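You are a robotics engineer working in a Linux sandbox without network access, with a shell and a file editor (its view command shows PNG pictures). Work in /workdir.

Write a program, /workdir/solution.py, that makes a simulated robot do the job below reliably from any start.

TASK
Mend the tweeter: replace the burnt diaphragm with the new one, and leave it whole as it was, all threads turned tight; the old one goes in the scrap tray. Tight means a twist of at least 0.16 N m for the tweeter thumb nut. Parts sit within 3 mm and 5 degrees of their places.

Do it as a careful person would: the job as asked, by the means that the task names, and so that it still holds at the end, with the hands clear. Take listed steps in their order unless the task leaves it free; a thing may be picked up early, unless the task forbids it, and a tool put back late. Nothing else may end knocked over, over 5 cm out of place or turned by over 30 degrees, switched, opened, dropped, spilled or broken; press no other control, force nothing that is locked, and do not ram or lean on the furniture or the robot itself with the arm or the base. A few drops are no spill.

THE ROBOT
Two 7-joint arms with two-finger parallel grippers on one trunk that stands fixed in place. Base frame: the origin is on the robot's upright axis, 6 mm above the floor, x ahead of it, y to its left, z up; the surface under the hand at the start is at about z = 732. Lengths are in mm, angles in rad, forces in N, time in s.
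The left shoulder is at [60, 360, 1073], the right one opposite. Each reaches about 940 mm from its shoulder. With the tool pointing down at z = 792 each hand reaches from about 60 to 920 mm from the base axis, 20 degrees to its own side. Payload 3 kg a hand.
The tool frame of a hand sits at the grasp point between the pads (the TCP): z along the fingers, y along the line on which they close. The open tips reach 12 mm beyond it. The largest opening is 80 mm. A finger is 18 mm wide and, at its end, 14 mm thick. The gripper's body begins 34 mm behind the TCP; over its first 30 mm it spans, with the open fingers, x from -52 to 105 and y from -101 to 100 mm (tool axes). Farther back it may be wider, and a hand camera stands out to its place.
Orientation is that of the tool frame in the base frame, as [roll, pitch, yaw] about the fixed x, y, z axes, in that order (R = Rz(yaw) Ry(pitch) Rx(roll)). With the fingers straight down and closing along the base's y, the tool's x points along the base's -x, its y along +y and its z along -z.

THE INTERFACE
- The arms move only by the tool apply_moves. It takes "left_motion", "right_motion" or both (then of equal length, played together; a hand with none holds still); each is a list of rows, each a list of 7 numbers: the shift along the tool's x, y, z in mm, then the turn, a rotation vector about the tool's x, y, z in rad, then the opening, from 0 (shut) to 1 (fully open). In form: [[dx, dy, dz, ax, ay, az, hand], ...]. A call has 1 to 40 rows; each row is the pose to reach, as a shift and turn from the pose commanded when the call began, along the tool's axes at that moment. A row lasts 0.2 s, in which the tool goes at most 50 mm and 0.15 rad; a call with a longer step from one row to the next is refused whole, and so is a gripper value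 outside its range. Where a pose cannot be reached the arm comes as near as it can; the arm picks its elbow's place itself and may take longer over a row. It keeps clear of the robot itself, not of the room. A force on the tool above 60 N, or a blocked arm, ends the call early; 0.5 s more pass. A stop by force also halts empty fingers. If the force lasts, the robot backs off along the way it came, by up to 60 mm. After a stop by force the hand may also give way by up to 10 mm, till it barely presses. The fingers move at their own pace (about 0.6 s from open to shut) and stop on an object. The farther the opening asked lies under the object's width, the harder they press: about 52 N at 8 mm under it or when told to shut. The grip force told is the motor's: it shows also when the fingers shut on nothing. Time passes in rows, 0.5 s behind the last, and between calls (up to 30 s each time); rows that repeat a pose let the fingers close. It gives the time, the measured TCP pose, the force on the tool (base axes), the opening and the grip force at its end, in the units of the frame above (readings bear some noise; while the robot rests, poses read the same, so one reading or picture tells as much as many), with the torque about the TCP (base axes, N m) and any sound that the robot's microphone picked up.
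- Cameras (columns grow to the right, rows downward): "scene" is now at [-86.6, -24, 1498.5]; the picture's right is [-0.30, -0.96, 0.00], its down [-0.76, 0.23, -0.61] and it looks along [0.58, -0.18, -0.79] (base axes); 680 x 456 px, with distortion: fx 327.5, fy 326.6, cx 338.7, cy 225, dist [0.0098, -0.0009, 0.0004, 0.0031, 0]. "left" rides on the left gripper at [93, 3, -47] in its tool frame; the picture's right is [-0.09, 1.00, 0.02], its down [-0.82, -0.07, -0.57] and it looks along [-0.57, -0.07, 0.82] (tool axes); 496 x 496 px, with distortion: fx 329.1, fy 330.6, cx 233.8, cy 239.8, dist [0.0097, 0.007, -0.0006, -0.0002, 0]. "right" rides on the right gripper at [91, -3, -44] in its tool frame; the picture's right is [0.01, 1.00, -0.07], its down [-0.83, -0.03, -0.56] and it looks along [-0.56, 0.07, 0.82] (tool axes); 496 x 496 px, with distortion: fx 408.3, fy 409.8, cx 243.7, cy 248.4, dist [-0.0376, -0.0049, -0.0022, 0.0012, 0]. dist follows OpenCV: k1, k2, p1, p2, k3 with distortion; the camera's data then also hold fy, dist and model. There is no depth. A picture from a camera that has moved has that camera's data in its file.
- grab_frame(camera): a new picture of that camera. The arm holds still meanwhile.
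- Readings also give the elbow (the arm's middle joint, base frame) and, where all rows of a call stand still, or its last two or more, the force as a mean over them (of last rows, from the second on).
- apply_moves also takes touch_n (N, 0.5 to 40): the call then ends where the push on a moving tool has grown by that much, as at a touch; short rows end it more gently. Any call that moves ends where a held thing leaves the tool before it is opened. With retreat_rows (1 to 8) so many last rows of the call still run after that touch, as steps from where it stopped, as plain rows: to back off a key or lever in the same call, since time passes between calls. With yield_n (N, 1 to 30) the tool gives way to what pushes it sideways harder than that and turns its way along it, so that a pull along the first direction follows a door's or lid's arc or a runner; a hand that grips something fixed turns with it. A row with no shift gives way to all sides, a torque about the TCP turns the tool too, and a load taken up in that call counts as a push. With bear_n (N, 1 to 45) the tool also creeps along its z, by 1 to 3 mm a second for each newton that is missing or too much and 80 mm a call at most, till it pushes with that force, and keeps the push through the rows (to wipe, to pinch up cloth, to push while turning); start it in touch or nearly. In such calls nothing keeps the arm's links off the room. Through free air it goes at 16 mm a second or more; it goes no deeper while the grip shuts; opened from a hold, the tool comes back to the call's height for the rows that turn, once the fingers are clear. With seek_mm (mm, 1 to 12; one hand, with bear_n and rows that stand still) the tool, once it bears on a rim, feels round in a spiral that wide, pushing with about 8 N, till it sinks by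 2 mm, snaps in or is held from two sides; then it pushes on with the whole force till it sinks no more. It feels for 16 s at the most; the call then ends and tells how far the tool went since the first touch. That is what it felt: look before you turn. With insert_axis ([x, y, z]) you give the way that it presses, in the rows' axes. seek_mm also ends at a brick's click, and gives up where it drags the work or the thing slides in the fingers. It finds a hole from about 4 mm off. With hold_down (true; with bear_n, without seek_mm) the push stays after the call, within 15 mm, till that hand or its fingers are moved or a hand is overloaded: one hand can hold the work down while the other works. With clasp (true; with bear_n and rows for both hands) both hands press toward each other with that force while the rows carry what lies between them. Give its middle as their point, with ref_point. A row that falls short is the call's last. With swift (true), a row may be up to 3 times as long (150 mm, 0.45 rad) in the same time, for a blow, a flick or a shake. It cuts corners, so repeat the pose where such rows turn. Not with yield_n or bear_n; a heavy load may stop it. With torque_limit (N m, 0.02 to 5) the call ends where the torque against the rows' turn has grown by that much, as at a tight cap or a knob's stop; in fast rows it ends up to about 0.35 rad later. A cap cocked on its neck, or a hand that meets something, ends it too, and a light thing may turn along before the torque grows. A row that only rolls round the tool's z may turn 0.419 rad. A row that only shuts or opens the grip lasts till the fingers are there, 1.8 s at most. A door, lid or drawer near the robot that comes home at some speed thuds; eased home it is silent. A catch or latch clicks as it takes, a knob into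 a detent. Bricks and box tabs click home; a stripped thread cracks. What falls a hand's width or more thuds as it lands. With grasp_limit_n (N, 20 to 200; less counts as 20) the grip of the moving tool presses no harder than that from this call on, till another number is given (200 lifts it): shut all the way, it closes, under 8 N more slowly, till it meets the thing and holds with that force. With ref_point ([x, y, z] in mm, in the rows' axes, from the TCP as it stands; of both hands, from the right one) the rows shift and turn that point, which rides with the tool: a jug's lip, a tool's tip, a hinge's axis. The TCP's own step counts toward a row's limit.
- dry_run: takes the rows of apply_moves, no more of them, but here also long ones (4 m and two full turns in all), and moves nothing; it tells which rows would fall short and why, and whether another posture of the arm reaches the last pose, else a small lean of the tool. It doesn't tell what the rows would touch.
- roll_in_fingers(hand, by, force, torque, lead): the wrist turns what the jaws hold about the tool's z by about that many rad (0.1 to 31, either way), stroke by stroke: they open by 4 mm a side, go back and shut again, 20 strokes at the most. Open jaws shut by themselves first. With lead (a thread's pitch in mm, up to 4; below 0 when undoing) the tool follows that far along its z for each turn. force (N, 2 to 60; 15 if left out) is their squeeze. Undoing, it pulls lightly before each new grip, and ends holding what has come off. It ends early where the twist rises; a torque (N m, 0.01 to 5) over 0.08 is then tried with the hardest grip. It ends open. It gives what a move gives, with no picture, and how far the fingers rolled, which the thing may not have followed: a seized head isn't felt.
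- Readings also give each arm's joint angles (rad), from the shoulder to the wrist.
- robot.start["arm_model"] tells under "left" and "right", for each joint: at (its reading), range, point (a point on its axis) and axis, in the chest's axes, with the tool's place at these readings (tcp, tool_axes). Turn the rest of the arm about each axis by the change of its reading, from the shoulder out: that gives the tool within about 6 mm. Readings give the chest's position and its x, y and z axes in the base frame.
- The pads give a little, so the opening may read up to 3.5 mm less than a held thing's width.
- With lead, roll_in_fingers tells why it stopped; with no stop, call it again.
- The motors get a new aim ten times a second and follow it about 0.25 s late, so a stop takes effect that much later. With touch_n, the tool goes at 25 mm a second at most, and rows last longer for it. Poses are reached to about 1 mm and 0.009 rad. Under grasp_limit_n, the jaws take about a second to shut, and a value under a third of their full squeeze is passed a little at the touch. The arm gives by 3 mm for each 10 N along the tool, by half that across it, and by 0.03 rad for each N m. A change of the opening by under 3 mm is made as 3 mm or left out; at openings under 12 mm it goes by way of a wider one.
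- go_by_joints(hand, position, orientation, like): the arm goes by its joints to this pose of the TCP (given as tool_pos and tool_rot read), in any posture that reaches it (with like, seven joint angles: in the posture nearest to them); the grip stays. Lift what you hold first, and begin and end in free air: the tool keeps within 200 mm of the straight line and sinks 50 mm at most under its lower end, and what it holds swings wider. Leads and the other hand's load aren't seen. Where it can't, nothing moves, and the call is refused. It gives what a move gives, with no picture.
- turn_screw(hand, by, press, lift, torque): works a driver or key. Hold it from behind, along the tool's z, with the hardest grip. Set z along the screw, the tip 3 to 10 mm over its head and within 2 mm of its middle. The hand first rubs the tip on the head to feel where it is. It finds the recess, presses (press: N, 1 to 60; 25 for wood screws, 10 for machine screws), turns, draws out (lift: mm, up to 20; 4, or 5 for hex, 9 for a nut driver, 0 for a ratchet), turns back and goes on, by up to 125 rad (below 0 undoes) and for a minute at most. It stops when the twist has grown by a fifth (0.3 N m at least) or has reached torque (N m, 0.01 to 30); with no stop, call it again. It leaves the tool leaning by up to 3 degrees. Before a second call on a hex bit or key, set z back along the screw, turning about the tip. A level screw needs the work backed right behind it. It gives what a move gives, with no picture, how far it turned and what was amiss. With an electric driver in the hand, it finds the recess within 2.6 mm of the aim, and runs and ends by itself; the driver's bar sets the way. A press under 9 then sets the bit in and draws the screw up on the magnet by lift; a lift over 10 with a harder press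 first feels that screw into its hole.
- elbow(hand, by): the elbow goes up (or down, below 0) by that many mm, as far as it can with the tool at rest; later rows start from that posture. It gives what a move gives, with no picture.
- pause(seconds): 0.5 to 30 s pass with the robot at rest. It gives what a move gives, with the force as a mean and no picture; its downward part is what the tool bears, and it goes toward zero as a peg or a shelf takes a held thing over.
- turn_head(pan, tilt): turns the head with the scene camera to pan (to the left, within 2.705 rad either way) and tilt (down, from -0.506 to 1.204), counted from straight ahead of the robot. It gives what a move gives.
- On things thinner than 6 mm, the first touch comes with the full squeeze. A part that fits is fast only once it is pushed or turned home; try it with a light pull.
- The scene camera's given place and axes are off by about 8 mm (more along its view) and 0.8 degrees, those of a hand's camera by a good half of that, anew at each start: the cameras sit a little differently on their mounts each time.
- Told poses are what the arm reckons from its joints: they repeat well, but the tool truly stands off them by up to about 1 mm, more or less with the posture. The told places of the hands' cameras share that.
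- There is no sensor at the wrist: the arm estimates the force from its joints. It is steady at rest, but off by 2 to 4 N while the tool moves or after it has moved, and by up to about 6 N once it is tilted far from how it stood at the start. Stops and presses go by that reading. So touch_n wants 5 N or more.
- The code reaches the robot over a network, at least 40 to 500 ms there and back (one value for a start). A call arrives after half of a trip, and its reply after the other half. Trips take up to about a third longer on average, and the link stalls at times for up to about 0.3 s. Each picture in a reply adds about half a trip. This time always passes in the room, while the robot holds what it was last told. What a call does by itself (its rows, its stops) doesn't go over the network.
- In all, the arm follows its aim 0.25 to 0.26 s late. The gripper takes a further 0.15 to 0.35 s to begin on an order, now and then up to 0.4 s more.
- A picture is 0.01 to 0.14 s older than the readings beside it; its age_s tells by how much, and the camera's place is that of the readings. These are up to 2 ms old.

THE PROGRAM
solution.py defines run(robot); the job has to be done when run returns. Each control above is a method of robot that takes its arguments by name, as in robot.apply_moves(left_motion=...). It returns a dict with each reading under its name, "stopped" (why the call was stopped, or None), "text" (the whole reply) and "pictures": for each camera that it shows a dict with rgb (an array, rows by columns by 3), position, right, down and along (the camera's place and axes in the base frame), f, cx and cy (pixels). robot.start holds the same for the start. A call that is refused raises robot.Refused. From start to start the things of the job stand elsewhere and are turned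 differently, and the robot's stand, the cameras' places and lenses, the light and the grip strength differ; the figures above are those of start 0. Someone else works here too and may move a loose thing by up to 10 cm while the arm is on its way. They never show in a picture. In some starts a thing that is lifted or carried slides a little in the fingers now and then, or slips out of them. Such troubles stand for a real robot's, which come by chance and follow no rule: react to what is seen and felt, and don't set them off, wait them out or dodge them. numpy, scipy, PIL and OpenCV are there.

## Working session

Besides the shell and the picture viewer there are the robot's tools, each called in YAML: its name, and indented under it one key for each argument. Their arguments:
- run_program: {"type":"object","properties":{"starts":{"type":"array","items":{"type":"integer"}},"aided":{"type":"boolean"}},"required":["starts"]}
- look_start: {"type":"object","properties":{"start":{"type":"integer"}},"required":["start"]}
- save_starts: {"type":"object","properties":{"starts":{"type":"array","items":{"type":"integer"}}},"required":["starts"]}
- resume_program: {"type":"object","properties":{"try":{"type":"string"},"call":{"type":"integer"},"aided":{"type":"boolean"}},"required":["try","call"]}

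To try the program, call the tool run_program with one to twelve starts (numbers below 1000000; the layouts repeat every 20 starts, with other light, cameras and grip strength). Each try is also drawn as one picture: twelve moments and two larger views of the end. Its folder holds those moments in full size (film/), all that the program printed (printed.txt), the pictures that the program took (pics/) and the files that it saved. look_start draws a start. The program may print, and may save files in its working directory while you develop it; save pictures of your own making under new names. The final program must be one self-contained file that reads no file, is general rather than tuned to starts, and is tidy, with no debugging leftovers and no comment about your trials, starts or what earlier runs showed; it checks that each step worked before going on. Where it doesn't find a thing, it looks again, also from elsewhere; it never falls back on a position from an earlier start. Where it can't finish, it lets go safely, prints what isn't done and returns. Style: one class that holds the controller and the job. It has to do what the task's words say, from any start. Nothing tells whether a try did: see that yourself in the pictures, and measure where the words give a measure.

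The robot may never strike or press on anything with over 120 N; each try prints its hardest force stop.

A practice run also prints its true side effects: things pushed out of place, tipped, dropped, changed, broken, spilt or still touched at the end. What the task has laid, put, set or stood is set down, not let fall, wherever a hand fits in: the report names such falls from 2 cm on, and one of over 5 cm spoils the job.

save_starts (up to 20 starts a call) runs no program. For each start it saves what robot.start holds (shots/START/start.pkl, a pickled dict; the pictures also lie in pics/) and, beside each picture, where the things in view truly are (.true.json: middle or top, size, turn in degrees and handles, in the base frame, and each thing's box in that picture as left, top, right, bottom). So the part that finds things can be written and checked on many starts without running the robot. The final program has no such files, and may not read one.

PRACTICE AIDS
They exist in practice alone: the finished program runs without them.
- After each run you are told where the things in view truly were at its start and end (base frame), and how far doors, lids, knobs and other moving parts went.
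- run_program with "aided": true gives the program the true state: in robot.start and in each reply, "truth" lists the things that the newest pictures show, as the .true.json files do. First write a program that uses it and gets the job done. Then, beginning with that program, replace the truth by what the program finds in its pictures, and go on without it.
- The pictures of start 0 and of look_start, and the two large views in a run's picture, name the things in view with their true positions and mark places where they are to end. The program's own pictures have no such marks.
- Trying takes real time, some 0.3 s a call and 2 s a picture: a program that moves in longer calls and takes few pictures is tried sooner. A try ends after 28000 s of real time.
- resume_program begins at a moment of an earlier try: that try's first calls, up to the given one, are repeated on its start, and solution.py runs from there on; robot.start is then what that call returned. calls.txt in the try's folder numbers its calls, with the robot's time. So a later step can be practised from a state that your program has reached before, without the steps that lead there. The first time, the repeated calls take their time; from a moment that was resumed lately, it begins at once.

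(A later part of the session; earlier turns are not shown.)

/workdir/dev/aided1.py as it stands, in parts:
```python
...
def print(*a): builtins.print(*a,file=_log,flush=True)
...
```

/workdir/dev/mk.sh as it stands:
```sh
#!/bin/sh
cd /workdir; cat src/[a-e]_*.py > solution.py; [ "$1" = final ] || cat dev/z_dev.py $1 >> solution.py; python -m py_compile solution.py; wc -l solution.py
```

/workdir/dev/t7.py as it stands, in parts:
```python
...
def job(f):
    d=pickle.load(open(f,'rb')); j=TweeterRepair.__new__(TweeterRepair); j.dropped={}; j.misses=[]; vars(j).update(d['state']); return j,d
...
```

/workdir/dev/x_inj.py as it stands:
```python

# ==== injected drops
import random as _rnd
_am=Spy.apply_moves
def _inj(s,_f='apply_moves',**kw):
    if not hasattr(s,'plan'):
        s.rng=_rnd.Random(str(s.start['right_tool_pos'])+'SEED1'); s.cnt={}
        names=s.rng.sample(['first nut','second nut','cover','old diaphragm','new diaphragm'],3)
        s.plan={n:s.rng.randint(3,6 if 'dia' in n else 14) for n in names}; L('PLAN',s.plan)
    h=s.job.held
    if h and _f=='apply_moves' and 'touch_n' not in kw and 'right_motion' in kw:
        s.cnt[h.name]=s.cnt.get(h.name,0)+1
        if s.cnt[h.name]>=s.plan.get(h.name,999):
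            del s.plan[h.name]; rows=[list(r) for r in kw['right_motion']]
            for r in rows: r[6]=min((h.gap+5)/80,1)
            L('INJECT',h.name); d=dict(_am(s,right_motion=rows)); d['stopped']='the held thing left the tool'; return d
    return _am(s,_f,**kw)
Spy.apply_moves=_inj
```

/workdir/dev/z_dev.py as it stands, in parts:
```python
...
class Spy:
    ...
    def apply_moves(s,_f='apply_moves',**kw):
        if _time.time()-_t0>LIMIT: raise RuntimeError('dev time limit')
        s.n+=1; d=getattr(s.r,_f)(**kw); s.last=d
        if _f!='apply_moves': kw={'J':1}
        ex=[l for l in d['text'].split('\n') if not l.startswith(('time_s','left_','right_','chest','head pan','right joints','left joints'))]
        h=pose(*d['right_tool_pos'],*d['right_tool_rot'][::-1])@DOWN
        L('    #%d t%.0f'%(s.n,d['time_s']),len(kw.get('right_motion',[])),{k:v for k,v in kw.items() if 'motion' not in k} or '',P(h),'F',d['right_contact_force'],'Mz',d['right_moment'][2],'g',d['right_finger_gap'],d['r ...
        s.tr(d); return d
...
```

run_program:
  starts: [61,65,67,73,75,78,79,66]
  aided: true

```text
start 61: the program ran to its end; ended at 193 s after 63 calls; force stops 0; side effects: hd nut1 is still touched; picture: runs/018_start61/film.png
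truly, at the start (base frame, mm): horn tweeter magnet middle [575.0, 2.0, 765.0], turned -21.0 degrees; throat cover middle [575.0, 2.0, 794.0], turned -21.0 degrees; new diaphragm middle [434.0, -252.0, 746.0], turned -179.0 degrees; tweeter thumb nut middle [536.0, 18.0, 792.0], turned -21.0 degrees; tweeter thumb nut middle [615.0, -13.0, 792.0], turned -21.0 degrees; burnt diaphragm middle [575.0, 2.0, 780.0], turned -21.0 degrees; scrap top [639.0, -273.0, 742.0], turned 68.0 degrees; scrap tray middle [639.0, -273.0, 750.0], turned 68.0 degrees; yellow plug middle [555.0, 191.0, 745.0], turned -61.0 degrees; yellow patch lead middle [464.0, 213.0, 741.0]; yellow plug middle [554.0, 250.0, 745.0], turned -99.0 degrees; level meter middle [695.0, 175.0, 765.0], turned -82.0 degrees; green plug middle [561.0, 321.0, 745.0], turned -99.0 degrees; leaflet middle [851.0, -175.0, 876.0], turned -82.0 degrees; green patch lead middle [461.0, 358.0, 741.0]; green plug middle [544.0, 379.0, 745.0], turned -102.0 degrees
truly, at the end (base frame, mm): horn tweeter magnet middle [575.0, 2.0, 765.0], turned -21.0 degrees; throat cover middle [575.0, 2.0, 794.0], turned -21.0 degrees; new diaphragm middle [434.0, -252.0, 746.0], turned -179.0 degrees; tweeter thumb nut middle [536.0, 17.0, 792.0], turned -21.0 degrees; tweeter thumb nut middle [614.0, -14.0, 801.0], turned -131.0 degrees; burnt diaphragm middle [575.0, 2.0, 780.0], turned -21.0 degrees; scrap top [639.0, -273.0, 742.0], turned 68.0 degrees; level meter middle [695.0, 175.0, 765.0], turned -82.0 degrees; yellow plug middle [555.0, 191.0, 745.0], turned -61.0 degrees; scrap tray middle [639.0, -273.0, 750.0], turned 68.0 degrees; leaflet middle [851.0, -175.0, 876.0], turned -82.0 degrees; yellow plug middle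 [554.0, 250.0, 745.0], turned -99.0 degrees; yellow patch lead middle [464.0, 213.0, 741.0]; green plug middle [561.0, 321.0, 745.0], turned -99.0 degrees; green patch lead middle [461.0, 358.0, 741.0]; orange plug middle [539.0, 411.0, 746.0], turned -90.0 degrees
.array(rows).tolist(), **options)
  File "solution.py", line 1373, in _inj
    s.cnt[h.name]=s.cnt.get(h.name,0)+1
                  ^^^^^^^^^
AttributeError: 'function' object has no attribute 'get'

start 65: the program ran to its end; ended at 172 s after 65 calls; force stops 0; side effects: hd nut0 is still touched; picture: runs/018_start65/film.png
truly, at the start (base frame, mm): horn tweeter magnet middle [566.0, -134.0, 771.0], turned -122.0 degrees; throat cover middle [566.0, -134.0, 800.0], turned -122.0 degrees; new diaphragm middle [405.0, -353.0, 752.0], turned 105.0 degrees; tweeter thumb nut middle [589.0, -97.0, 798.0], turned -122.0 degrees; tweeter thumb nut middle [544.0, -170.0, 798.0], turned -122.0 degrees; scrap top [581.0, -300.0, 748.0], turned -82.0 degrees; yellow plug middle [490.0, 144.0, 751.0], turned -81.0 degrees; yellow patch lead middle [389.0, 168.0, 747.0]; scrap tray middle [581.0, -300.0, 756.0], turned -82.0 degrees; yellow plug middle [462.0, 249.0, 751.0], turned -57.0 degrees; green plug middle [474.0, 303.0, 751.0], turned -93.0 degrees; level meter middle [670.0, 210.0, 772.0], turned -79.0 degrees; green plug middle [488.0, 332.0, 751.0], turned -115.0 degrees
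truly, at the end (base frame, mm): horn tweeter magnet middle [568.0, -132.0, 771.0], turned -121.0 degrees; throat cover middle [568.0, -132.0, 800.0], turned -121.0 degrees; new diaphragm middle [405.0, -353.0, 752.0], turned 105.0 degrees; tweeter thumb nut middle [589.0, -95.0, 808.0], turned 142.0 degrees; tweeter thumb nut middle [546.0, -169.0, 798.0], turned -121.0 degrees; scrap top [581.0, -300.0, 748.0], turned -82.0 degrees; scrap tray middle [581.0, -300.0, 756.0], turned -82.0 degrees; leaflet middle [850.0, -90.0, 877.0], turned -79.0 degrees; yellow plug middle [490.0, 144.0, 751.0], turned -81.0 degrees; level meter middle [670.0, 210.0, 772.0], turned -79.0 degrees; yellow patch lead middle [389.0, 168.0, 747.0]; green patch lead middle [400.0, 348.0, 748.0]; orange plug middle [471.0, 408.0, 752.0], turned -79.0 degrees; green plug middle [488.0, 332.0, 751.0], turned -115.0 degrees; green plug middle [474.0, 303.0, 751.0], turned -93.0 degrees; yellow plug middle [462.0, 249.0, 751.0], turned -57.0 degrees
.array(rows).tolist(), **options)
  File "solution.py", line 1373, in _inj
    s.cnt[h.name]=s.cnt.get(h.name,0)+1
                  ^^^^^^^^^
AttributeError: 'function' object has no attribute 'get'

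start 67: the program ran to its end; ended at 173 s after 62 calls; force stops 0; side effects: hd nut0 is still touched; picture: runs/018_start67/film.png
truly, at the start (base frame, mm): horn tweeter magnet middle [523.0, -145.0, 771.0], turned -123.0 degrees; throat cover middle [523.0, -145.0, 800.0], turned -123.0 degrees; new diaphragm middle [687.0, -74.0, 752.0], turned 129.0 degrees; tweeter thumb nut middle [546.0, -109.0, 798.0], turned -123.0 degrees; tweeter thumb nut middle [500.0, -180.0, 798.0], turned 51.0 degrees; scrap top [708.0, -277.0, 748.0], turned -145.0 degrees; yellow patch lead middle [525.0, 134.0, 748.0]; yellow plug middle [590.0, 186.0, 752.0], turned -40.0 degrees; scrap tray middle [708.0, -277.0, 755.0], turned -145.0 degrees; yellow plug middle [618.0, 161.0, 751.0], turned -78.0 degrees; green patch lead middle [529.0, 269.0, 748.0]; green plug middle [617.0, 244.0, 751.0], turned -89.0 degrees; green plug middle [624.0, 271.0, 751.0], turned -102.0 degrees
truly, at the end (base frame, mm): horn tweeter magnet middle [523.0, -145.0, 771.0], turned -122.0 degrees; throat cover middle [523.0, -144.0, 800.0], turned -122.0 degrees; new diaphragm middle [687.0, -74.0, 752.0], turned 129.0 degrees; tweeter thumb nut middle [545.0, -109.0, 806.0], turned -54.0 degrees; tweeter thumb nut middle [501.0, -181.0, 798.0], turned 52.0 degrees; scrap top [708.0, -277.0, 748.0], turned -145.0 degrees; scrap tray middle [708.0, -277.0, 755.0], turned -145.0 degrees; yellow patch lead middle [525.0, 134.0, 748.0]; yellow plug middle [618.0, 161.0, 751.0], turned -78.0 degrees; yellow plug middle [590.0, 186.0, 752.0], turned -40.0 degrees; level meter middle [777.0, 151.0, 771.0], turned -68.0 degrees; green plug middle [617.0, 244.0, 751.0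], turned -89.0 degrees; green patch lead middle [529.0, 269.0, 748.0]; orange plug middle [580.0, 370.0, 752.0], turned -66.0 degrees; green plug middle [624.0, 271.0, 751.0], turned -102.0 degrees; leaflet middle [947.0, -197.0, 886.0], turned -83.0 degrees
.array(rows).tolist(), **options)
  File "solution.py", line 1373, in _inj
    s.cnt[h.name]=s.cnt.get(h.name,0)+1
                  ^^^^^^^^^
AttributeError: 'function' object has no attribute 'get'

start 73: the program ran to its end; ended at 153 s after 63 calls; force stops 0; side effects: hd nut0 is still touched; picture: runs/018_start73/film.png
truly, at the start (base frame, mm): horn tweeter magnet middle [539.0, -63.0, 759.0], turned -107.0 degrees; throat cover middle [539.0, -63.0, 788.0], turned -107.0 degrees; new diaphragm middle [586.0, -425.0, 740.0], turned 174.0 degrees; tweeter thumb nut middle [551.0, -22.0, 786.0], turned -107.0 degrees; tweeter thumb nut middle [527.0, -104.0, 786.0], turned -107.0 degrees; burnt diaphragm middle [539.0, -63.0, 774.0], turned -107.0 degrees; scrap top [689.0, -193.0, 736.0], turned -105.0 degrees; yellow patch lead middle [516.0, 184.0, 735.0]; yellow plug middle [609.0, 154.0, 739.0], turned -86.0 degrees; yellow plug middle [605.0, 232.0, 739.0], turned -82.0 degrees; level meter middle [729.0, 169.0, 758.0], turned -107.0 degrees; green plug middle [605.0, 281.0, 739.0], turned -91.0 degrees; green patch lead middle [514.0, 311.0, 735.0]; green plug middle [606.0, 337.0, 739.0], turned -91.0 degrees; scrap tray middle [689.0, -193.0, 743.0], turned -105.0 degrees; orange plug middle [567.0, 399.0, 740.0], turned -65.0 degrees
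truly, at the end (base frame, mm): horn tweeter magnet middle [540.0, -59.0, 759.0], turned -104.0 degrees; throat cover middle [540.0, -59.0, 788.0], turned -104.0 degrees; new diaphragm middle [586.0, -425.0, 740.0], turned 174.0 degrees; tweeter thumb nut middle [550.0, -18.0, 796.0], turned -36.0 degrees; tweeter thumb nut middle [529.0, -100.0, 786.0], turned -104.0 degrees; burnt diaphragm middle [541.0, -59.0, 774.0], turned -105.0 degrees; scrap top [689.0, -193.0, 736.0], turned -105.0 degrees; yellow plug middle [609.0, 154.0, 739.0], turned -86.0 degrees; yellow patch lead middle [516.0, 184.0, 735.0]; scrap tray middle [689.0, -193.0, 743.0], turned -105.0 degrees; level meter middle [729.0, 169.0, 758.0], turned -107.0 degrees; yellow plug middle [605.0, 232.0, 739.0], turned -82.0 degrees; green plug middle [605.0, 281.0, 739.0], turned -91.0 degrees; green patch lead middle [514.0, 311.0, 735.0]; green plug middle [606.0, 337.0, 739.0], turned -91.0 degrees; orange plug middle [567.0, 399.0, 740.0], turned -65.0 degrees
.array(rows).tolist(), **options)
  File "solution.py", line 1373, in _inj
    s.cnt[h.name]=s.cnt.get(h.name,0)+1
                  ^^^^^^^^^
AttributeError: 'function' object has no attribute 'get'

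start 75: the program ran to its end; ended at 161 s after 64 calls; force stops 0; side effects: hd nut0 is still touched; picture: runs/018_start75/film.png
truly, at the start (base frame, mm): horn tweeter magnet middle [652.0, -3.0, 760.0], turned -138.0 degrees; throat cover middle [652.0, -3.0, 793.0], turned -138.0 degrees; new diaphragm middle [630.0, -410.0, 739.0], turned -156.0 degrees; tweeter thumb nut middle [687.0, 28.0, 791.0], turned -138.0 degrees; tweeter thumb nut middle [617.0, -35.0, 792.0], turned -9.0 degrees; burnt diaphragm middle [652.0, -3.0, 777.0], turned -138.0 degrees; scrap top [730.0, -258.0, 735.0], turned -130.0 degrees; yellow plug middle [660.0, 192.0, 737.0], turned -142.0 degrees; yellow patch lead middle [606.0, 285.0, 735.0]; green plug middle [664.0, 280.0, 737.0], turned -66.0 degrees; green patch lead middle [573.0, 294.0, 734.0]; level meter middle [793.0, 196.0, 757.0], turned -108.0 degrees; yellow plug middle [708.0, 289.0, 737.0], turned -118.0 degrees; green plug middle [656.0, 360.0, 737.0], turned -64.0 degrees; scrap tray middle [730.0, -258.0, 742.0], turned -130.0 degrees; dummy load middle [782.0, 383.0, 757.0], turned -88.0 degrees
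truly, at the end (base frame, mm): horn tweeter magnet middle [652.0, -3.0, 760.0], turned -138.0 degrees; throat cover middle [652.0, -3.0, 793.0], turned -138.0 degrees; new diaphragm middle [630.0, -410.0, 739.0], turned -156.0 degrees; tweeter thumb nut middle [687.0, 29.0, 801.0], turned -139.0 degrees; tweeter thumb nut middle [617.0, -35.0, 792.0], turned -9.0 degrees; burnt diaphragm middle [652.0, -3.0, 777.0], turned -138.0 degrees; yellow plug middle [660.0, 192.0, 737.0], turned -142.0 degrees; level meter middle [793.0, 196.0, 757.0], turned -108.0 degrees; green plug middle [664.0, 280.0, 737.0], turned -66.0 degrees; yellow plug middle [708.0, 289.0, 737.0], turned -118.0 degrees; yellow patch lead middle [606.0, 285.0, 735.0]; leaflet middle [978.0, -55.0, 855.0], turned -89.0 degrees; scrap tray middle [730.0, -258.0, 742.0], turned -130.0 degrees; green patch lead middle [573.0, 294.0, 734.0]; green plug middle [656.0, 360.0, 737.0], turned -64.0 degrees; dummy load middle [782.0, 383.0, 757.0], turned -88.0 degrees
.array(rows).tolist(), **options)
  File "solution.py", line 1373, in _inj
    s.cnt[h.name]=s.cnt.get(h.name,0)+1
                  ^^^^^^^^^
AttributeError: 'function' object has no attribute 'get'

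start 78: the program ran to its end; ended at 171 s after 59 calls; force stops 0; side effects: hd nut1 is still touched; picture: runs/018_start78/film.png
truly, at the start (base frame, mm): horn tweeter magnet middle [629.0, -18.0, 772.0], turned -81.0 degrees; throat cover middle [629.0, -18.0, 802.0], turned -81.0 degrees; new diaphragm middle [460.0, -364.0, 753.0], turned 105.0 degrees; tweeter thumb nut middle [622.0, 25.0, 800.0], turned -81.0 degrees; tweeter thumb nut middle [635.0, -61.0, 801.0], turned 66.0 degrees; scrap top [679.0, -264.0, 749.0], turned -85.0 degrees; yellow plug middle [608.0, 185.0, 751.0], turned -81.0 degrees; yellow plug middle [574.0, 120.0, 751.0], turned -123.0 degrees; level meter middle [748.0, 166.0, 770.0], turned -86.0 degrees; yellow patch lead middle [512.0, 189.0, 748.0]; green patch lead middle [576.0, 275.0, 748.0]; green plug middle [670.0, 287.0, 751.0], turned -64.0 degrees; green plug middle [651.0, 321.0, 751.0], turned -87.0 degrees; dummy load middle [751.0, 357.0, 770.0], turned -92.0 degrees; orange plug middle [604.0, 405.0, 752.0], turned -140.0 degrees; scrap tray middle [679.0, -264.0, 756.0], turned -85.0 degrees
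truly, at the end (base frame, mm): horn tweeter magnet middle [628.0, -18.0, 772.0], turned -81.0 degrees; throat cover middle [628.0, -18.0, 802.0], turned -81.0 degrees; new diaphragm middle [460.0, -364.0, 753.0], turned 105.0 degrees; tweeter thumb nut middle [621.0, 25.0, 800.0], turned -81.0 degrees; tweeter thumb nut middle [635.0, -61.0, 810.0], turned -135.0 degrees; scrap top [679.0, -264.0, 749.0], turned -85.0 degrees; yellow plug middle [574.0, 120.0, 751.0], turned -123.0 degrees; scrap tray middle [679.0, -264.0, 756.0], turned -85.0 degrees; yellow plug middle [608.0, 185.0, 751.0], turned -81.0 degrees; level meter middle [748.0, 166.0, 770.0], turned -86.0 degrees; yellow patch lead middle [512.0, 189.0, 748.0]; leaflet middle [922.0, -256.0, 884.0], turned -86.0 degrees; green patch lead middle [576.0, 275.0, 748.0]; green plug middle [670.0, 287.0, 751.0], turned -64.0 degrees; green plug middle [651.0, 321.0, 751.0], turned -87.0 degrees; orange plug middle [604.0, 405.0, 752.0], turned -140.0 degrees
.array(rows).tolist(), **options)
  File "solution.py", line 1373, in _inj
    s.cnt[h.name]=s.cnt.get(h.name,0)+1
                  ^^^^^^^^^
AttributeError: 'function' object has no attribute 'get'

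start 79: the program ran to its end; ended at 156 s after 58 calls; force stops 0; side effects: hd nut0 is still touched; picture: runs/018_start79/film.png
truly, at the start (base frame, mm): horn tweeter magnet middle [663.0, 71.0, 768.0], turned -122.0 degrees; throat cover middle [662.0, 71.0, 799.0], turned -122.0 degrees; new diaphragm middle [674.0, -86.0, 748.0], turned -134.0 degrees; tweeter thumb nut middle [686.0, 108.0, 798.0], turned -75.0 degrees; tweeter thumb nut middle [639.0, 33.0, 797.0], turned -122.0 degrees; scrap top [511.0, -49.0, 745.0], turned 18.0 degrees; yellow plug middle [551.0, 261.0, 747.0], turned -118.0 degrees; yellow plug middle [545.0, 319.0, 747.0], turned -135.0 degrees; yellow patch lead middle [468.0, 332.0, 745.0]; green plug middle [607.0, 379.0, 747.0], turned -79.0 degrees; level meter middle [730.0, 299.0, 766.0], turned -113.0 degrees; green patch lead middle [505.0, 380.0, 744.0]; green plug middle [579.0, 433.0, 747.0], turned -77.0 degrees; scrap tray middle [511.0, -49.0, 752.0], turned 18.0 degrees; dummy load middle [679.0, 493.0, 766.0], turned -84.0 degrees; orange plug middle [544.0, 534.0, 748.0], turned -59.0 degrees
truly, at the end (base frame, mm): horn tweeter magnet middle [663.0, 71.0, 768.0], turned -122.0 degrees; throat cover middle [663.0, 71.0, 799.0], turned -122.0 degrees; new diaphragm middle [674.0, -86.0, 748.0], turned -134.0 degrees; tweeter thumb nut middle [686.0, 109.0, 805.0], turned 62.0 degrees; tweeter thumb nut middle [639.0, 33.0, 797.0], turned -122.0 degrees; scrap top [511.0, -49.0, 745.0], turned 18.0 degrees; level meter middle [730.0, 299.0, 766.0], turned -113.0 degrees; yellow plug middle [551.0, 261.0, 747.0], turned -118.0 degrees; leaflet middle [915.0, 2.0, 865.0], turned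 -94.0 degrees; scrap tray middle [511.0, -49.0, 752.0], turned 18.0 degrees; yellow plug middle [545.0, 319.0, 747.0], turned -135.0 degrees; green plug middle [607.0, 379.0, 747.0], turned -79.0 degrees; yellow patch lead middle [468.0, 332.0, 745.0]; green patch lead middle [505.0, 380.0, 744.0]; green plug middle [579.0, 433.0, 747.0], turned -77.0 degrees; dummy load middle [679.0, 493.0, 766.0], turned -84.0 degrees
.array(rows).tolist(), **options)
  File "solution.py", line 1373, in _inj
    s.cnt[h.name]=s.cnt.get(h.name,0)+1
                  ^^^^^^^^^
AttributeError: 'function' object has no attribute 'get'

start 66: the program ran to its end; ended at 141 s after 59 calls; force stops 0; side effects: hd nut1 is still touched; picture: runs/018_start66/film.png
truly, at the start (base frame, mm): horn tweeter magnet middle [600.0, 12.0, 771.0], turned -26.0 degrees; throat cover middle [600.0, 12.0, 804.0], turned -26.0 degrees; new diaphragm middle [518.0, -257.0, 749.0], turned 51.0 degrees; tweeter thumb nut middle [556.0, 33.0, 803.0], turned 169.0 degrees; tweeter thumb nut middle [644.0, -9.0, 803.0], turned -100.0 degrees; burnt diaphragm middle [600.0, 12.0, 788.0], turned -26.0 degrees; scrap top [638.0, -224.0, 745.0], turned 121.0 degrees; scrap tray middle [638.0, -224.0, 752.0], turned 121.0 degrees; yellow plug middle [586.0, 156.0, 747.0], turned -134.0 degrees; yellow patch lead middle [525.0, 244.0, 744.0]; yellow plug middle [615.0, 235.0, 747.0], turned -124.0 degrees; green patch lead middle [534.0, 307.0, 746.0]; level meter middle [715.0, 208.0, 765.0], turned -60.0 degrees; green plug middle [620.0, 318.0, 747.0], turned -47.0 degrees; leaflet middle [930.0, -181.0, 875.0], turned -93.0 degrees; green plug middle [594.0, 397.0, 747.0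], turned -45.0 degrees
truly, at the end (base frame, mm): horn tweeter magnet middle [600.0, 11.0, 771.0], turned -26.0 degrees; throat cover middle [600.0, 11.0, 804.0], turned -26.0 degrees; new diaphragm middle [518.0, -257.0, 749.0], turned 51.0 degrees; tweeter thumb nut middle [556.0, 33.0, 803.0], turned 169.0 degrees; tweeter thumb nut middle [643.0, -9.0, 812.0], turned 32.0 degrees; burnt diaphragm middle [600.0, 11.0, 788.0], turned -26.0 degrees; scrap top [638.0, -224.0, 745.0], turned 121.0 degrees; yellow plug middle [586.0, 156.0, 747.0], turned -134.0 degrees; scrap tray middle [638.0, -224.0, 752.0], turned 121.0 degrees; level meter middle [715.0, 208.0, 765.0], turned -60.0 degrees; yellow plug middle [615.0, 235.0, 747.0], turned -124.0 degrees; yellow patch lead middle [525.0, 244.0, 744.0]; leaflet middle [930.0, -181.0, 875.0], turned -93.0 degrees; green plug middle [620.0, 318.0, 747.0], turned -47.0 degrees; green patch lead middle [534.0, 307.0, 746.0]; orange plug middle [578.0, 414.0, 748.0], turned -57.0 degrees
.array(rows).tolist(), **options)
  File "solution.py", line 1373, in _inj
    s.cnt[h.name]=s.cnt.get(h.name,0)+1
                  ^^^^^^^^^
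AttributeError: 'function' object has no attribute 'get'
```

```bash
cd /workdir && sed -i "s/if not hasattr(s,'plan'):/if 'plan' not in vars(s):/" dev/x_inj.py && dev/mk.sh dev/x_inj.py && cd /tmp && python - <<'E'
import sys; sys.path.insert(0,'/workdir'); import solution as S
from types import SimpleNamespace as N
S._am=lambda s,*a,**k:{'stopped':None}
sp=S.Spy(N(start={'right_tool_pos':[1,2,3]},Refused=Exception)); sp.job=N(held=None)
sp.apply_moves(right_motion=[[0]*7]); sp.job.held=N(name=list(sp.plan)[0],gap=20); print(sp.plan,[sp.apply_moves(right_motion=[[0]*7])['stopped'] for _ in range(14)])
E
```

```text
1379 solution.py
{'new diaphragm': 4, 'cover': 9} [None, None, None, None, 'the held thing left the tool', None, None, None, None, None, None, None, None, None]
```

run_program:
  starts: [61,65,67,73,75,78,79,66]
  aided: true

```text
start 61: the program ran to its end; ended at 1478 s after 647 calls; force stops 0; side effects: none; picture: runs/019_start61/film.png
truly, at the start (base frame, mm): horn tweeter magnet middle [575.0, 2.0, 765.0], turned -21.0 degrees; throat cover middle [575.0, 2.0, 794.0], turned -21.0 degrees; new diaphragm middle [434.0, -252.0, 746.0], turned -179.0 degrees; tweeter thumb nut middle [536.0, 18.0, 792.0], turned -21.0 degrees; tweeter thumb nut middle [615.0, -13.0, 792.0], turned -21.0 degrees; burnt diaphragm middle [575.0, 2.0, 780.0], turned -21.0 degrees; scrap top [639.0, -273.0, 742.0], turned 68.0 degrees; scrap tray middle [639.0, -273.0, 750.0], turned 68.0 degrees; yellow plug middle [555.0, 191.0, 745.0], turned -61.0 degrees; yellow patch lead middle [464.0, 213.0, 741.0]; yellow plug middle [554.0, 250.0, 745.0], turned -99.0 degrees; level meter middle [695.0, 175.0, 765.0], turned -82.0 degrees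; green plug middle [561.0, 321.0, 745.0], turned -99.0 degrees; leaflet middle [851.0, -175.0, 876.0], turned -82.0 degrees; green patch lead middle [461.0, 358.0, 741.0]; green plug middle [544.0, 379.0, 745.0], turned -102.0 degrees
truly, at the end (base frame, mm): horn tweeter magnet middle [574.0, 3.0, 765.0], turned -21.0 degrees; throat cover middle [574.0, 3.0, 794.0], turned -21.0 degrees; new diaphragm middle [574.0, 4.0, 780.0], turned -77.0 degrees; tweeter thumb nut middle [534.0, 18.0, 792.0], turned 43.0 degrees; tweeter thumb nut middle [613.0, -12.0, 792.0], turned 25.0 degrees; burnt diaphragm middle [639.0, -274.0, 750.0], turned -16.0 degrees; scrap top [639.0, -273.0, 742.0], turned 68.0 degrees; level meter middle [695.0, 175.0, 765.0], turned -82.0 degrees; yellow plug middle [555.0, 191.0, 745.0], turned -61.0 degrees; yellow patch lead middle [464.0, 213.0, 741.0]; yellow plug middle [554.0, 250.0, 745.0], turned -99.0 degrees; leaflet middle [851.0, -175.0, 876.0], turned -82.0 degrees; green patch lead middle [461.0, 358.0, 741.0]; scrap tray middle [639.0, -273.0, 750.0], turned 68.0 degrees; orange plug middle [539.0, 411.0, 746.0], turned -90.0 degrees; green plug middle [544.0, 379.0, 745.0], turned -102.0 degrees
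The tweeter is mended.

start 65: the program ran to its end; ended at 1455 s after 834 calls; force stops 0; side effects: none; picture: runs/019_start65/film.png
truly, at the start (base frame, mm): horn tweeter magnet middle [566.0, -134.0, 771.0], turned -122.0 degrees; throat cover middle [566.0, -134.0, 800.0], turned -122.0 degrees; new diaphragm middle [405.0, -353.0, 752.0], turned 105.0 degrees; tweeter thumb nut middle [589.0, -97.0, 798.0], turned -122.0 degrees; tweeter thumb nut middle [544.0, -170.0, 798.0], turned -122.0 degrees; scrap top [581.0, -300.0, 748.0], turned -82.0 degrees; yellow plug middle [490.0, 144.0, 751.0], turned -81.0 degrees; yellow patch lead middle [389.0, 168.0, 747.0]; scrap tray middle [581.0, -300.0, 756.0], turned -82.0 degrees; yellow plug middle [462.0, 249.0, 751.0], turned -57.0 degrees; green plug middle [474.0, 303.0, 751.0], turned -93.0 degrees; level meter middle [670.0, 210.0, 772.0], turned -79.0 degrees; green plug middle [488.0, 332.0, 751.0], turned -115.0 degrees
truly, at the end (base frame, mm): horn tweeter magnet middle [568.0, -132.0, 771.0], turned -121.0 degrees; throat cover middle [568.0, -131.0, 800.0], turned -121.0 degrees; new diaphragm middle [567.0, -132.0, 786.0], turned -85.0 degrees; tweeter thumb nut middle [590.0, -96.0, 798.0], turned 19.0 degrees; tweeter thumb nut middle [546.0, -168.0, 798.0], turned 139.0 degrees; burnt diaphragm middle [580.0, -300.0, 756.0], turned -128.0 degrees; scrap top [581.0, -300.0, 748.0], turned -82.0 degrees; scrap tray middle [581.0, -300.0, 756.0], turned -82.0 degrees; leaflet middle [850.0, -90.0, 877.0], turned -79.0 degrees; green patch lead middle [400.0, 348.0, 748.0]; orange plug middle [471.0, 408.0, 752.0], turned -79.0 degrees; green plug middle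 [488.0, 332.0, 751.0], turned -115.0 degrees; green plug middle [474.0, 303.0, 751.0], turned -93.0 degrees; yellow plug middle [490.0, 144.0, 751.0], turned -81.0 degrees; yellow plug middle [462.0, 249.0, 751.0], turned -57.0 degrees; blue plug middle [463.0, 549.0, 752.0], turned -76.0 degrees
The tweeter is mended.

start 67: the program ran to its end; ended at 1376 s after 660 calls; force stops 0; side effects: none; picture: runs/019_start67/film.png
truly, at the start (base frame, mm): horn tweeter magnet middle [523.0, -145.0, 771.0], turned -123.0 degrees; throat cover middle [523.0, -145.0, 800.0], turned -123.0 degrees; new diaphragm middle [687.0, -74.0, 752.0], turned 129.0 degrees; tweeter thumb nut middle [546.0, -109.0, 798.0], turned -123.0 degrees; tweeter thumb nut middle [500.0, -180.0, 798.0], turned 51.0 degrees; scrap top [708.0, -277.0, 748.0], turned -145.0 degrees; yellow patch lead middle [525.0, 134.0, 748.0]; yellow plug middle [590.0, 186.0, 752.0], turned -40.0 degrees; scrap tray middle [708.0, -277.0, 755.0], turned -145.0 degrees; yellow plug middle [618.0, 161.0, 751.0], turned -78.0 degrees; green patch lead middle [529.0, 269.0, 748.0]; green plug middle [617.0, 244.0, 751.0], turned -89.0 degrees; green plug middle [624.0, 271.0, 751.0], turned -102.0 degrees
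truly, at the end (base frame, mm): horn tweeter magnet middle [523.0, -144.0, 771.0], turned -123.0 degrees; throat cover middle [523.0, -144.0, 800.0], turned -122.0 degrees; new diaphragm middle [522.0, -144.0, 786.0], turned 171.0 degrees; tweeter thumb nut middle [546.0, -109.0, 798.0], turned 99.0 degrees; tweeter thumb nut middle [500.0, -180.0, 798.0], turned 24.0 degrees; burnt diaphragm middle [709.0, -278.0, 756.0], turned -100.0 degrees; scrap top [709.0, -277.0, 748.0], turned -145.0 degrees; scrap tray middle [709.0, -277.0, 755.0], turned -145.0 degrees; yellow patch lead middle [525.0, 134.0, 748.0]; orange plug middle [580.0, 370.0, 752.0], turned -66.0 degrees; green patch lead middle [529.0, 269.0, 748.0]; yellow plug middle [618.0, 161.0, 751.0], turned -78.0 degrees; yellow plug middle [590.0, 186.0, 752.0], turned -40.0 degrees; blue plug middle [576.0, 525.0, 752.0], turned -57.0 degrees; green plug middle [624.0, 271.0, 751.0], turned -102.0 degrees; green plug middle [617.0, 244.0, 751.0], turned -89.0 degrees
The tweeter is mended.

start 73: the program ran to its end; ended at 1149 s after 647 calls; force stops 0; side effects: none; picture: runs/019_start73/film.png
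truly, at the start (base frame, mm): horn tweeter magnet middle [539.0, -63.0, 759.0], turned -107.0 degrees; throat cover middle [539.0, -63.0, 788.0], turned -107.0 degrees; new diaphragm middle [586.0, -425.0, 740.0], turned 174.0 degrees; tweeter thumb nut middle [551.0, -22.0, 786.0], turned -107.0 degrees; tweeter thumb nut middle [527.0, -104.0, 786.0], turned -107.0 degrees; burnt diaphragm middle [539.0, -63.0, 774.0], turned -107.0 degrees; scrap top [689.0, -193.0, 736.0], turned -105.0 degrees; yellow patch lead middle [516.0, 184.0, 735.0]; yellow plug middle [609.0, 154.0, 739.0], turned -86.0 degrees; yellow plug middle [605.0, 232.0, 739.0], turned -82.0 degrees; level meter middle [729.0, 169.0, 758.0], turned -107.0 degrees; green plug middle [605.0, 281.0, 739.0], turned -91.0 degrees; green patch lead middle [514.0, 311.0, 735.0]; green plug middle [606.0, 337.0, 739.0], turned -91.0 degrees; scrap tray middle [689.0, -193.0, 743.0], turned -105.0 degrees; orange plug middle [567.0, 399.0, 740.0], turned -65.0 degrees
truly, at the end (base frame, mm): horn tweeter magnet middle [539.0, -59.0, 759.0], turned -106.0 degrees; throat cover middle [539.0, -60.0, 788.0], turned -106.0 degrees; new diaphragm middle [538.0, -59.0, 774.0], turned -22.0 degrees; tweeter thumb nut middle [550.0, -19.0, 786.0], turned 153.0 degrees; tweeter thumb nut middle [527.0, -100.0, 786.0], turned -133.0 degrees; burnt diaphragm middle [686.0, -190.0, 744.0], turned -140.0 degrees; scrap top [689.0, -193.0, 736.0], turned -105.0 degrees; scrap tray middle [689.0, -193.0, 743.0], turned -105.0 degrees; yellow plug middle [609.0, 154.0, 739.0], turned -86.0 degrees; yellow patch lead middle [516.0, 184.0, 735.0]; level meter middle [729.0, 169.0, 758.0], turned -107.0 degrees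; yellow plug middle [605.0, 232.0, 739.0], turned -82.0 degrees; green patch lead middle [514.0, 311.0, 735.0]; orange plug middle [567.0, 399.0, 740.0], turned -65.0 degrees; green plug middle [606.0, 337.0, 739.0], turned -91.0 degrees; green plug middle [605.0, 281.0, 739.0], turned -91.0 degrees
The tweeter is mended.

start 75: the program ran to its end; ended at 1034 s after 578 calls; force stops 0; side effects: none; picture: runs/019_start75/film.png
truly, at the start (base frame, mm): horn tweeter magnet middle [652.0, -3.0, 760.0], turned -138.0 degrees; throat cover middle [652.0, -3.0, 793.0], turned -138.0 degrees; new diaphragm middle [630.0, -410.0, 739.0], turned -156.0 degrees; tweeter thumb nut middle [687.0, 28.0, 791.0], turned -138.0 degrees; tweeter thumb nut middle [617.0, -35.0, 792.0], turned -9.0 degrees; burnt diaphragm middle [652.0, -3.0, 777.0], turned -138.0 degrees; scrap top [730.0, -258.0, 735.0], turned -130.0 degrees; yellow plug middle [660.0, 192.0, 737.0], turned -142.0 degrees; yellow patch lead middle [606.0, 285.0, 735.0]; green plug middle [664.0, 280.0, 737.0], turned -66.0 degrees; green patch lead middle [573.0, 294.0, 734.0]; level meter middle [793.0, 196.0, 757.0], turned -108.0 degrees; yellow plug middle [708.0, 289.0, 737.0], turned -118.0 degrees; green plug middle [656.0, 360.0, 737.0], turned -64.0 degrees; scrap tray middle [730.0, -258.0, 742.0], turned -130.0 degrees; dummy load middle [782.0, 383.0, 757.0], turned -88.0 degrees
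truly, at the end (base frame, mm): horn tweeter magnet middle [652.0, -1.0, 760.0], turned -139.0 degrees; throat cover middle [652.0, -1.0, 793.0], turned -138.0 degrees; new diaphragm middle [651.0, 0.0, 777.0], turned -39.0 degrees; tweeter thumb nut middle [687.0, 31.0, 791.0], turned 124.0 degrees; tweeter thumb nut middle [616.0, -32.0, 791.0], turned 118.0 degrees; burnt diaphragm middle [730.0, -260.0, 743.0], turned -173.0 degrees; scrap top [730.0, -258.0, 735.0], turned -130.0 degrees; yellow plug middle [660.0, 192.0, 737.0], turned -142.0 degrees; level meter middle [793.0, 196.0, 757.0], turned -108.0 degrees; scrap tray middle [730.0, -258.0, 742.0], turned -130.0 degrees; leaflet middle [978.0, -55.0, 855.0], turned -89.0 degrees; green plug middle [664.0, 280.0, 737.0], turned -66.0 degrees; yellow patch lead middle [606.0, 285.0, 735.0]; yellow plug middle [708.0, 289.0, 737.0], turned -118.0 degrees; green patch lead middle [573.0, 294.0, 734.0]; orange plug middle [634.0, 422.0, 738.0], turned -112.0 degrees
The tweeter is mended.

start 78: the program ran to its end; ended at 1423 s after 642 calls; force stops 0; side effects: none; picture: runs/019_start78/film.png
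truly, at the start (base frame, mm): horn tweeter magnet middle [629.0, -18.0, 772.0], turned -81.0 degrees; throat cover middle [629.0, -18.0, 802.0], turned -81.0 degrees; new diaphragm middle [460.0, -364.0, 753.0], turned 105.0 degrees; tweeter thumb nut middle [622.0, 25.0, 800.0], turned -81.0 degrees; tweeter thumb nut middle [635.0, -61.0, 801.0], turned 66.0 degrees; scrap top [679.0, -264.0, 749.0], turned -85.0 degrees; yellow plug middle [608.0, 185.0, 751.0], turned -81.0 degrees; yellow plug middle [574.0, 120.0, 751.0], turned -123.0 degrees; level meter middle [748.0, 166.0, 770.0], turned -86.0 degrees; yellow patch lead middle [512.0, 189.0, 748.0]; green patch lead middle [576.0, 275.0, 748.0]; green plug middle [670.0, 287.0, 751.0], turned -64.0 degrees; green plug middle [651.0, 321.0, 751.0], turned -87.0 degrees; dummy load middle [751.0, 357.0, 770.0], turned -92.0 degrees; orange plug middle [604.0, 405.0, 752.0], turned -140.0 degrees; scrap tray middle [679.0, -264.0, 756.0], turned -85.0 degrees
truly, at the end (base frame, mm): 
The tweeter is mended.

start 79: the program ran to its end; ended at 1179 s after 579 calls; force stops 0; side effects: hd burnt was dropped, not set down; picture: runs/019_start79/film.png
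truly, at the start (base frame, mm): horn tweeter magnet middle [663.0, 71.0, 768.0], turned -122.0 degrees; throat cover middle [662.0, 71.0, 799.0], turned -122.0 degrees; new diaphragm middle [674.0, -86.0, 748.0], turned -134.0 degrees; tweeter thumb nut middle [686.0, 108.0, 798.0], turned -75.0 degrees; tweeter thumb nut middle [639.0, 33.0, 797.0], turned -122.0 degrees; scrap top [511.0, -49.0, 745.0], turned 18.0 degrees; yellow plug middle [551.0, 261.0, 747.0], turned -118.0 degrees; yellow plug middle [545.0, 319.0, 747.0], turned -135.0 degrees; yellow patch lead middle [468.0, 332.0, 745.0]; green plug middle [607.0, 379.0, 747.0], turned -79.0 degrees; level meter middle [730.0, 299.0, 766.0], turned -113.0 degrees; green patch lead middle [505.0, 380.0, 744.0]; green plug middle [579.0, 433.0, 747.0], turned -77.0 degrees; scrap tray middle [511.0, -49.0, 752.0], turned 18.0 degrees; dummy load middle [679.0, 493.0, 766.0], turned -84.0 degrees; orange plug middle [544.0, 534.0, 748.0], turned -59.0 degrees
truly, at the end (base frame, mm): horn tweeter magnet middle [661.0, 76.0, 768.0], turned -122.0 degrees; throat cover middle [661.0, 76.0, 799.0], turned 58.0 degrees; new diaphragm middle [661.0, 76.0, 784.0], turned -137.0 degrees; tweeter thumb nut middle [685.0, 113.0, 797.0], turned 90.0 degrees; tweeter thumb nut middle [637.0, 38.0, 797.0], turned -133.0 degrees; burnt diaphragm middle [511.0, -50.0, 753.0], turned -119.0 degrees; scrap top [511.0, -49.0, 745.0], turned 18.0 degrees; leaflet middle [915.0, 2.0, 865.0], turned -94.0 degrees; scrap tray middle [511.0, -49.0, 752.0], turned 18.0 degrees; level meter middle [730.0, 299.0, 766.0], turned -113.0 degrees; yellow plug middle [551.0, 261.0, 747.0], turned -118.0 degrees; yellow plug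 middle [545.0, 319.0, 747.0], turned -135.0 degrees; yellow patch lead middle [468.0, 332.0, 745.0]; green patch lead middle [505.0, 380.0, 744.0]; green plug middle [607.0, 379.0, 747.0], turned -79.0 degrees; green plug middle [579.0, 433.0, 747.0], turned -77.0 degrees
The tweeter is mended.

start 66: the program ran to its end; ended at 565 s after 291 calls; force stops 1, the hardest at 60 N; side effects: hd scrap was pushed out of place; picture: runs/019_start66/film.png
truly, at the start (base frame, mm): horn tweeter magnet middle [600.0, 12.0, 771.0], turned -26.0 degrees; throat cover middle [600.0, 12.0, 804.0], turned -26.0 degrees; new diaphragm middle [518.0, -257.0, 749.0], turned 51.0 degrees; tweeter thumb nut middle [556.0, 33.0, 803.0], turned 169.0 degrees; tweeter thumb nut middle [644.0, -9.0, 803.0], turned -100.0 degrees; burnt diaphragm middle [600.0, 12.0, 788.0], turned -26.0 degrees; scrap top [638.0, -224.0, 745.0], turned 121.0 degrees; scrap tray middle [638.0, -224.0, 752.0], turned 121.0 degrees; yellow plug middle [586.0, 156.0, 747.0], turned -134.0 degrees; yellow patch lead middle [525.0, 244.0, 744.0]; yellow plug middle [615.0, 235.0, 747.0], turned -124.0 degrees; green patch lead middle [534.0, 307.0, 746.0]; level meter middle [715.0, 208.0, 765.0], turned -60.0 degrees; green plug middle [620.0, 318.0, 747.0], turned -47.0 degrees; leaflet middle [930.0, -181.0, 875.0], turned -93.0 degrees; green plug middle [594.0, 397.0, 747.0], turned -45.0 degrees
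truly, at the end (base frame, mm): horn tweeter magnet middle [600.0, 12.0, 771.0], turned -25.0 degrees; throat cover middle [625.0, -149.0, 770.0], turned -66.0 degrees; new diaphragm middle [518.0, -257.0, 749.0], turned 51.0 degrees; tweeter thumb nut middle [573.0, -138.0, 757.0], turned -167.0 degrees; tweeter thumb nut middle [504.0, -152.0, 757.0], turned -93.0 degrees; burnt diaphragm middle [600.0, 12.0, 788.0], turned -25.0 degrees; scrap top [661.0, -310.0, 745.0], turned 106.0 degrees; scrap tray middle [661.0, -310.0, 752.0], turned 106.0 degrees; leaflet middle [930.0, -181.0, 875.0], turned -93.0 degrees; yellow plug middle [586.0, 156.0, 747.0], turned -134.0 degrees; green patch lead middle [534.0, 307.0, 746.0]; orange plug middle [578.0, 414.0, 748.0], turned -57.0 degrees; yellow patch lead middle [525.0, 244.0, 744.0]; green plug middle [594.0, 397.0, 747.0], turned -45.0 degrees; level meter middle [715.0, 208.0, 765.0], turned -60.0 degrees; green plug middle [620.0, 318.0, 747.0], turned -47.0 degrees
Gave up, as the cover is no longer where it was. Not done: take off the cover, scrap the old diaphragm, put on the new diaphragm, put on the cover, screw the first nut tight, screw the second nut tight, check the tweeter.
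```

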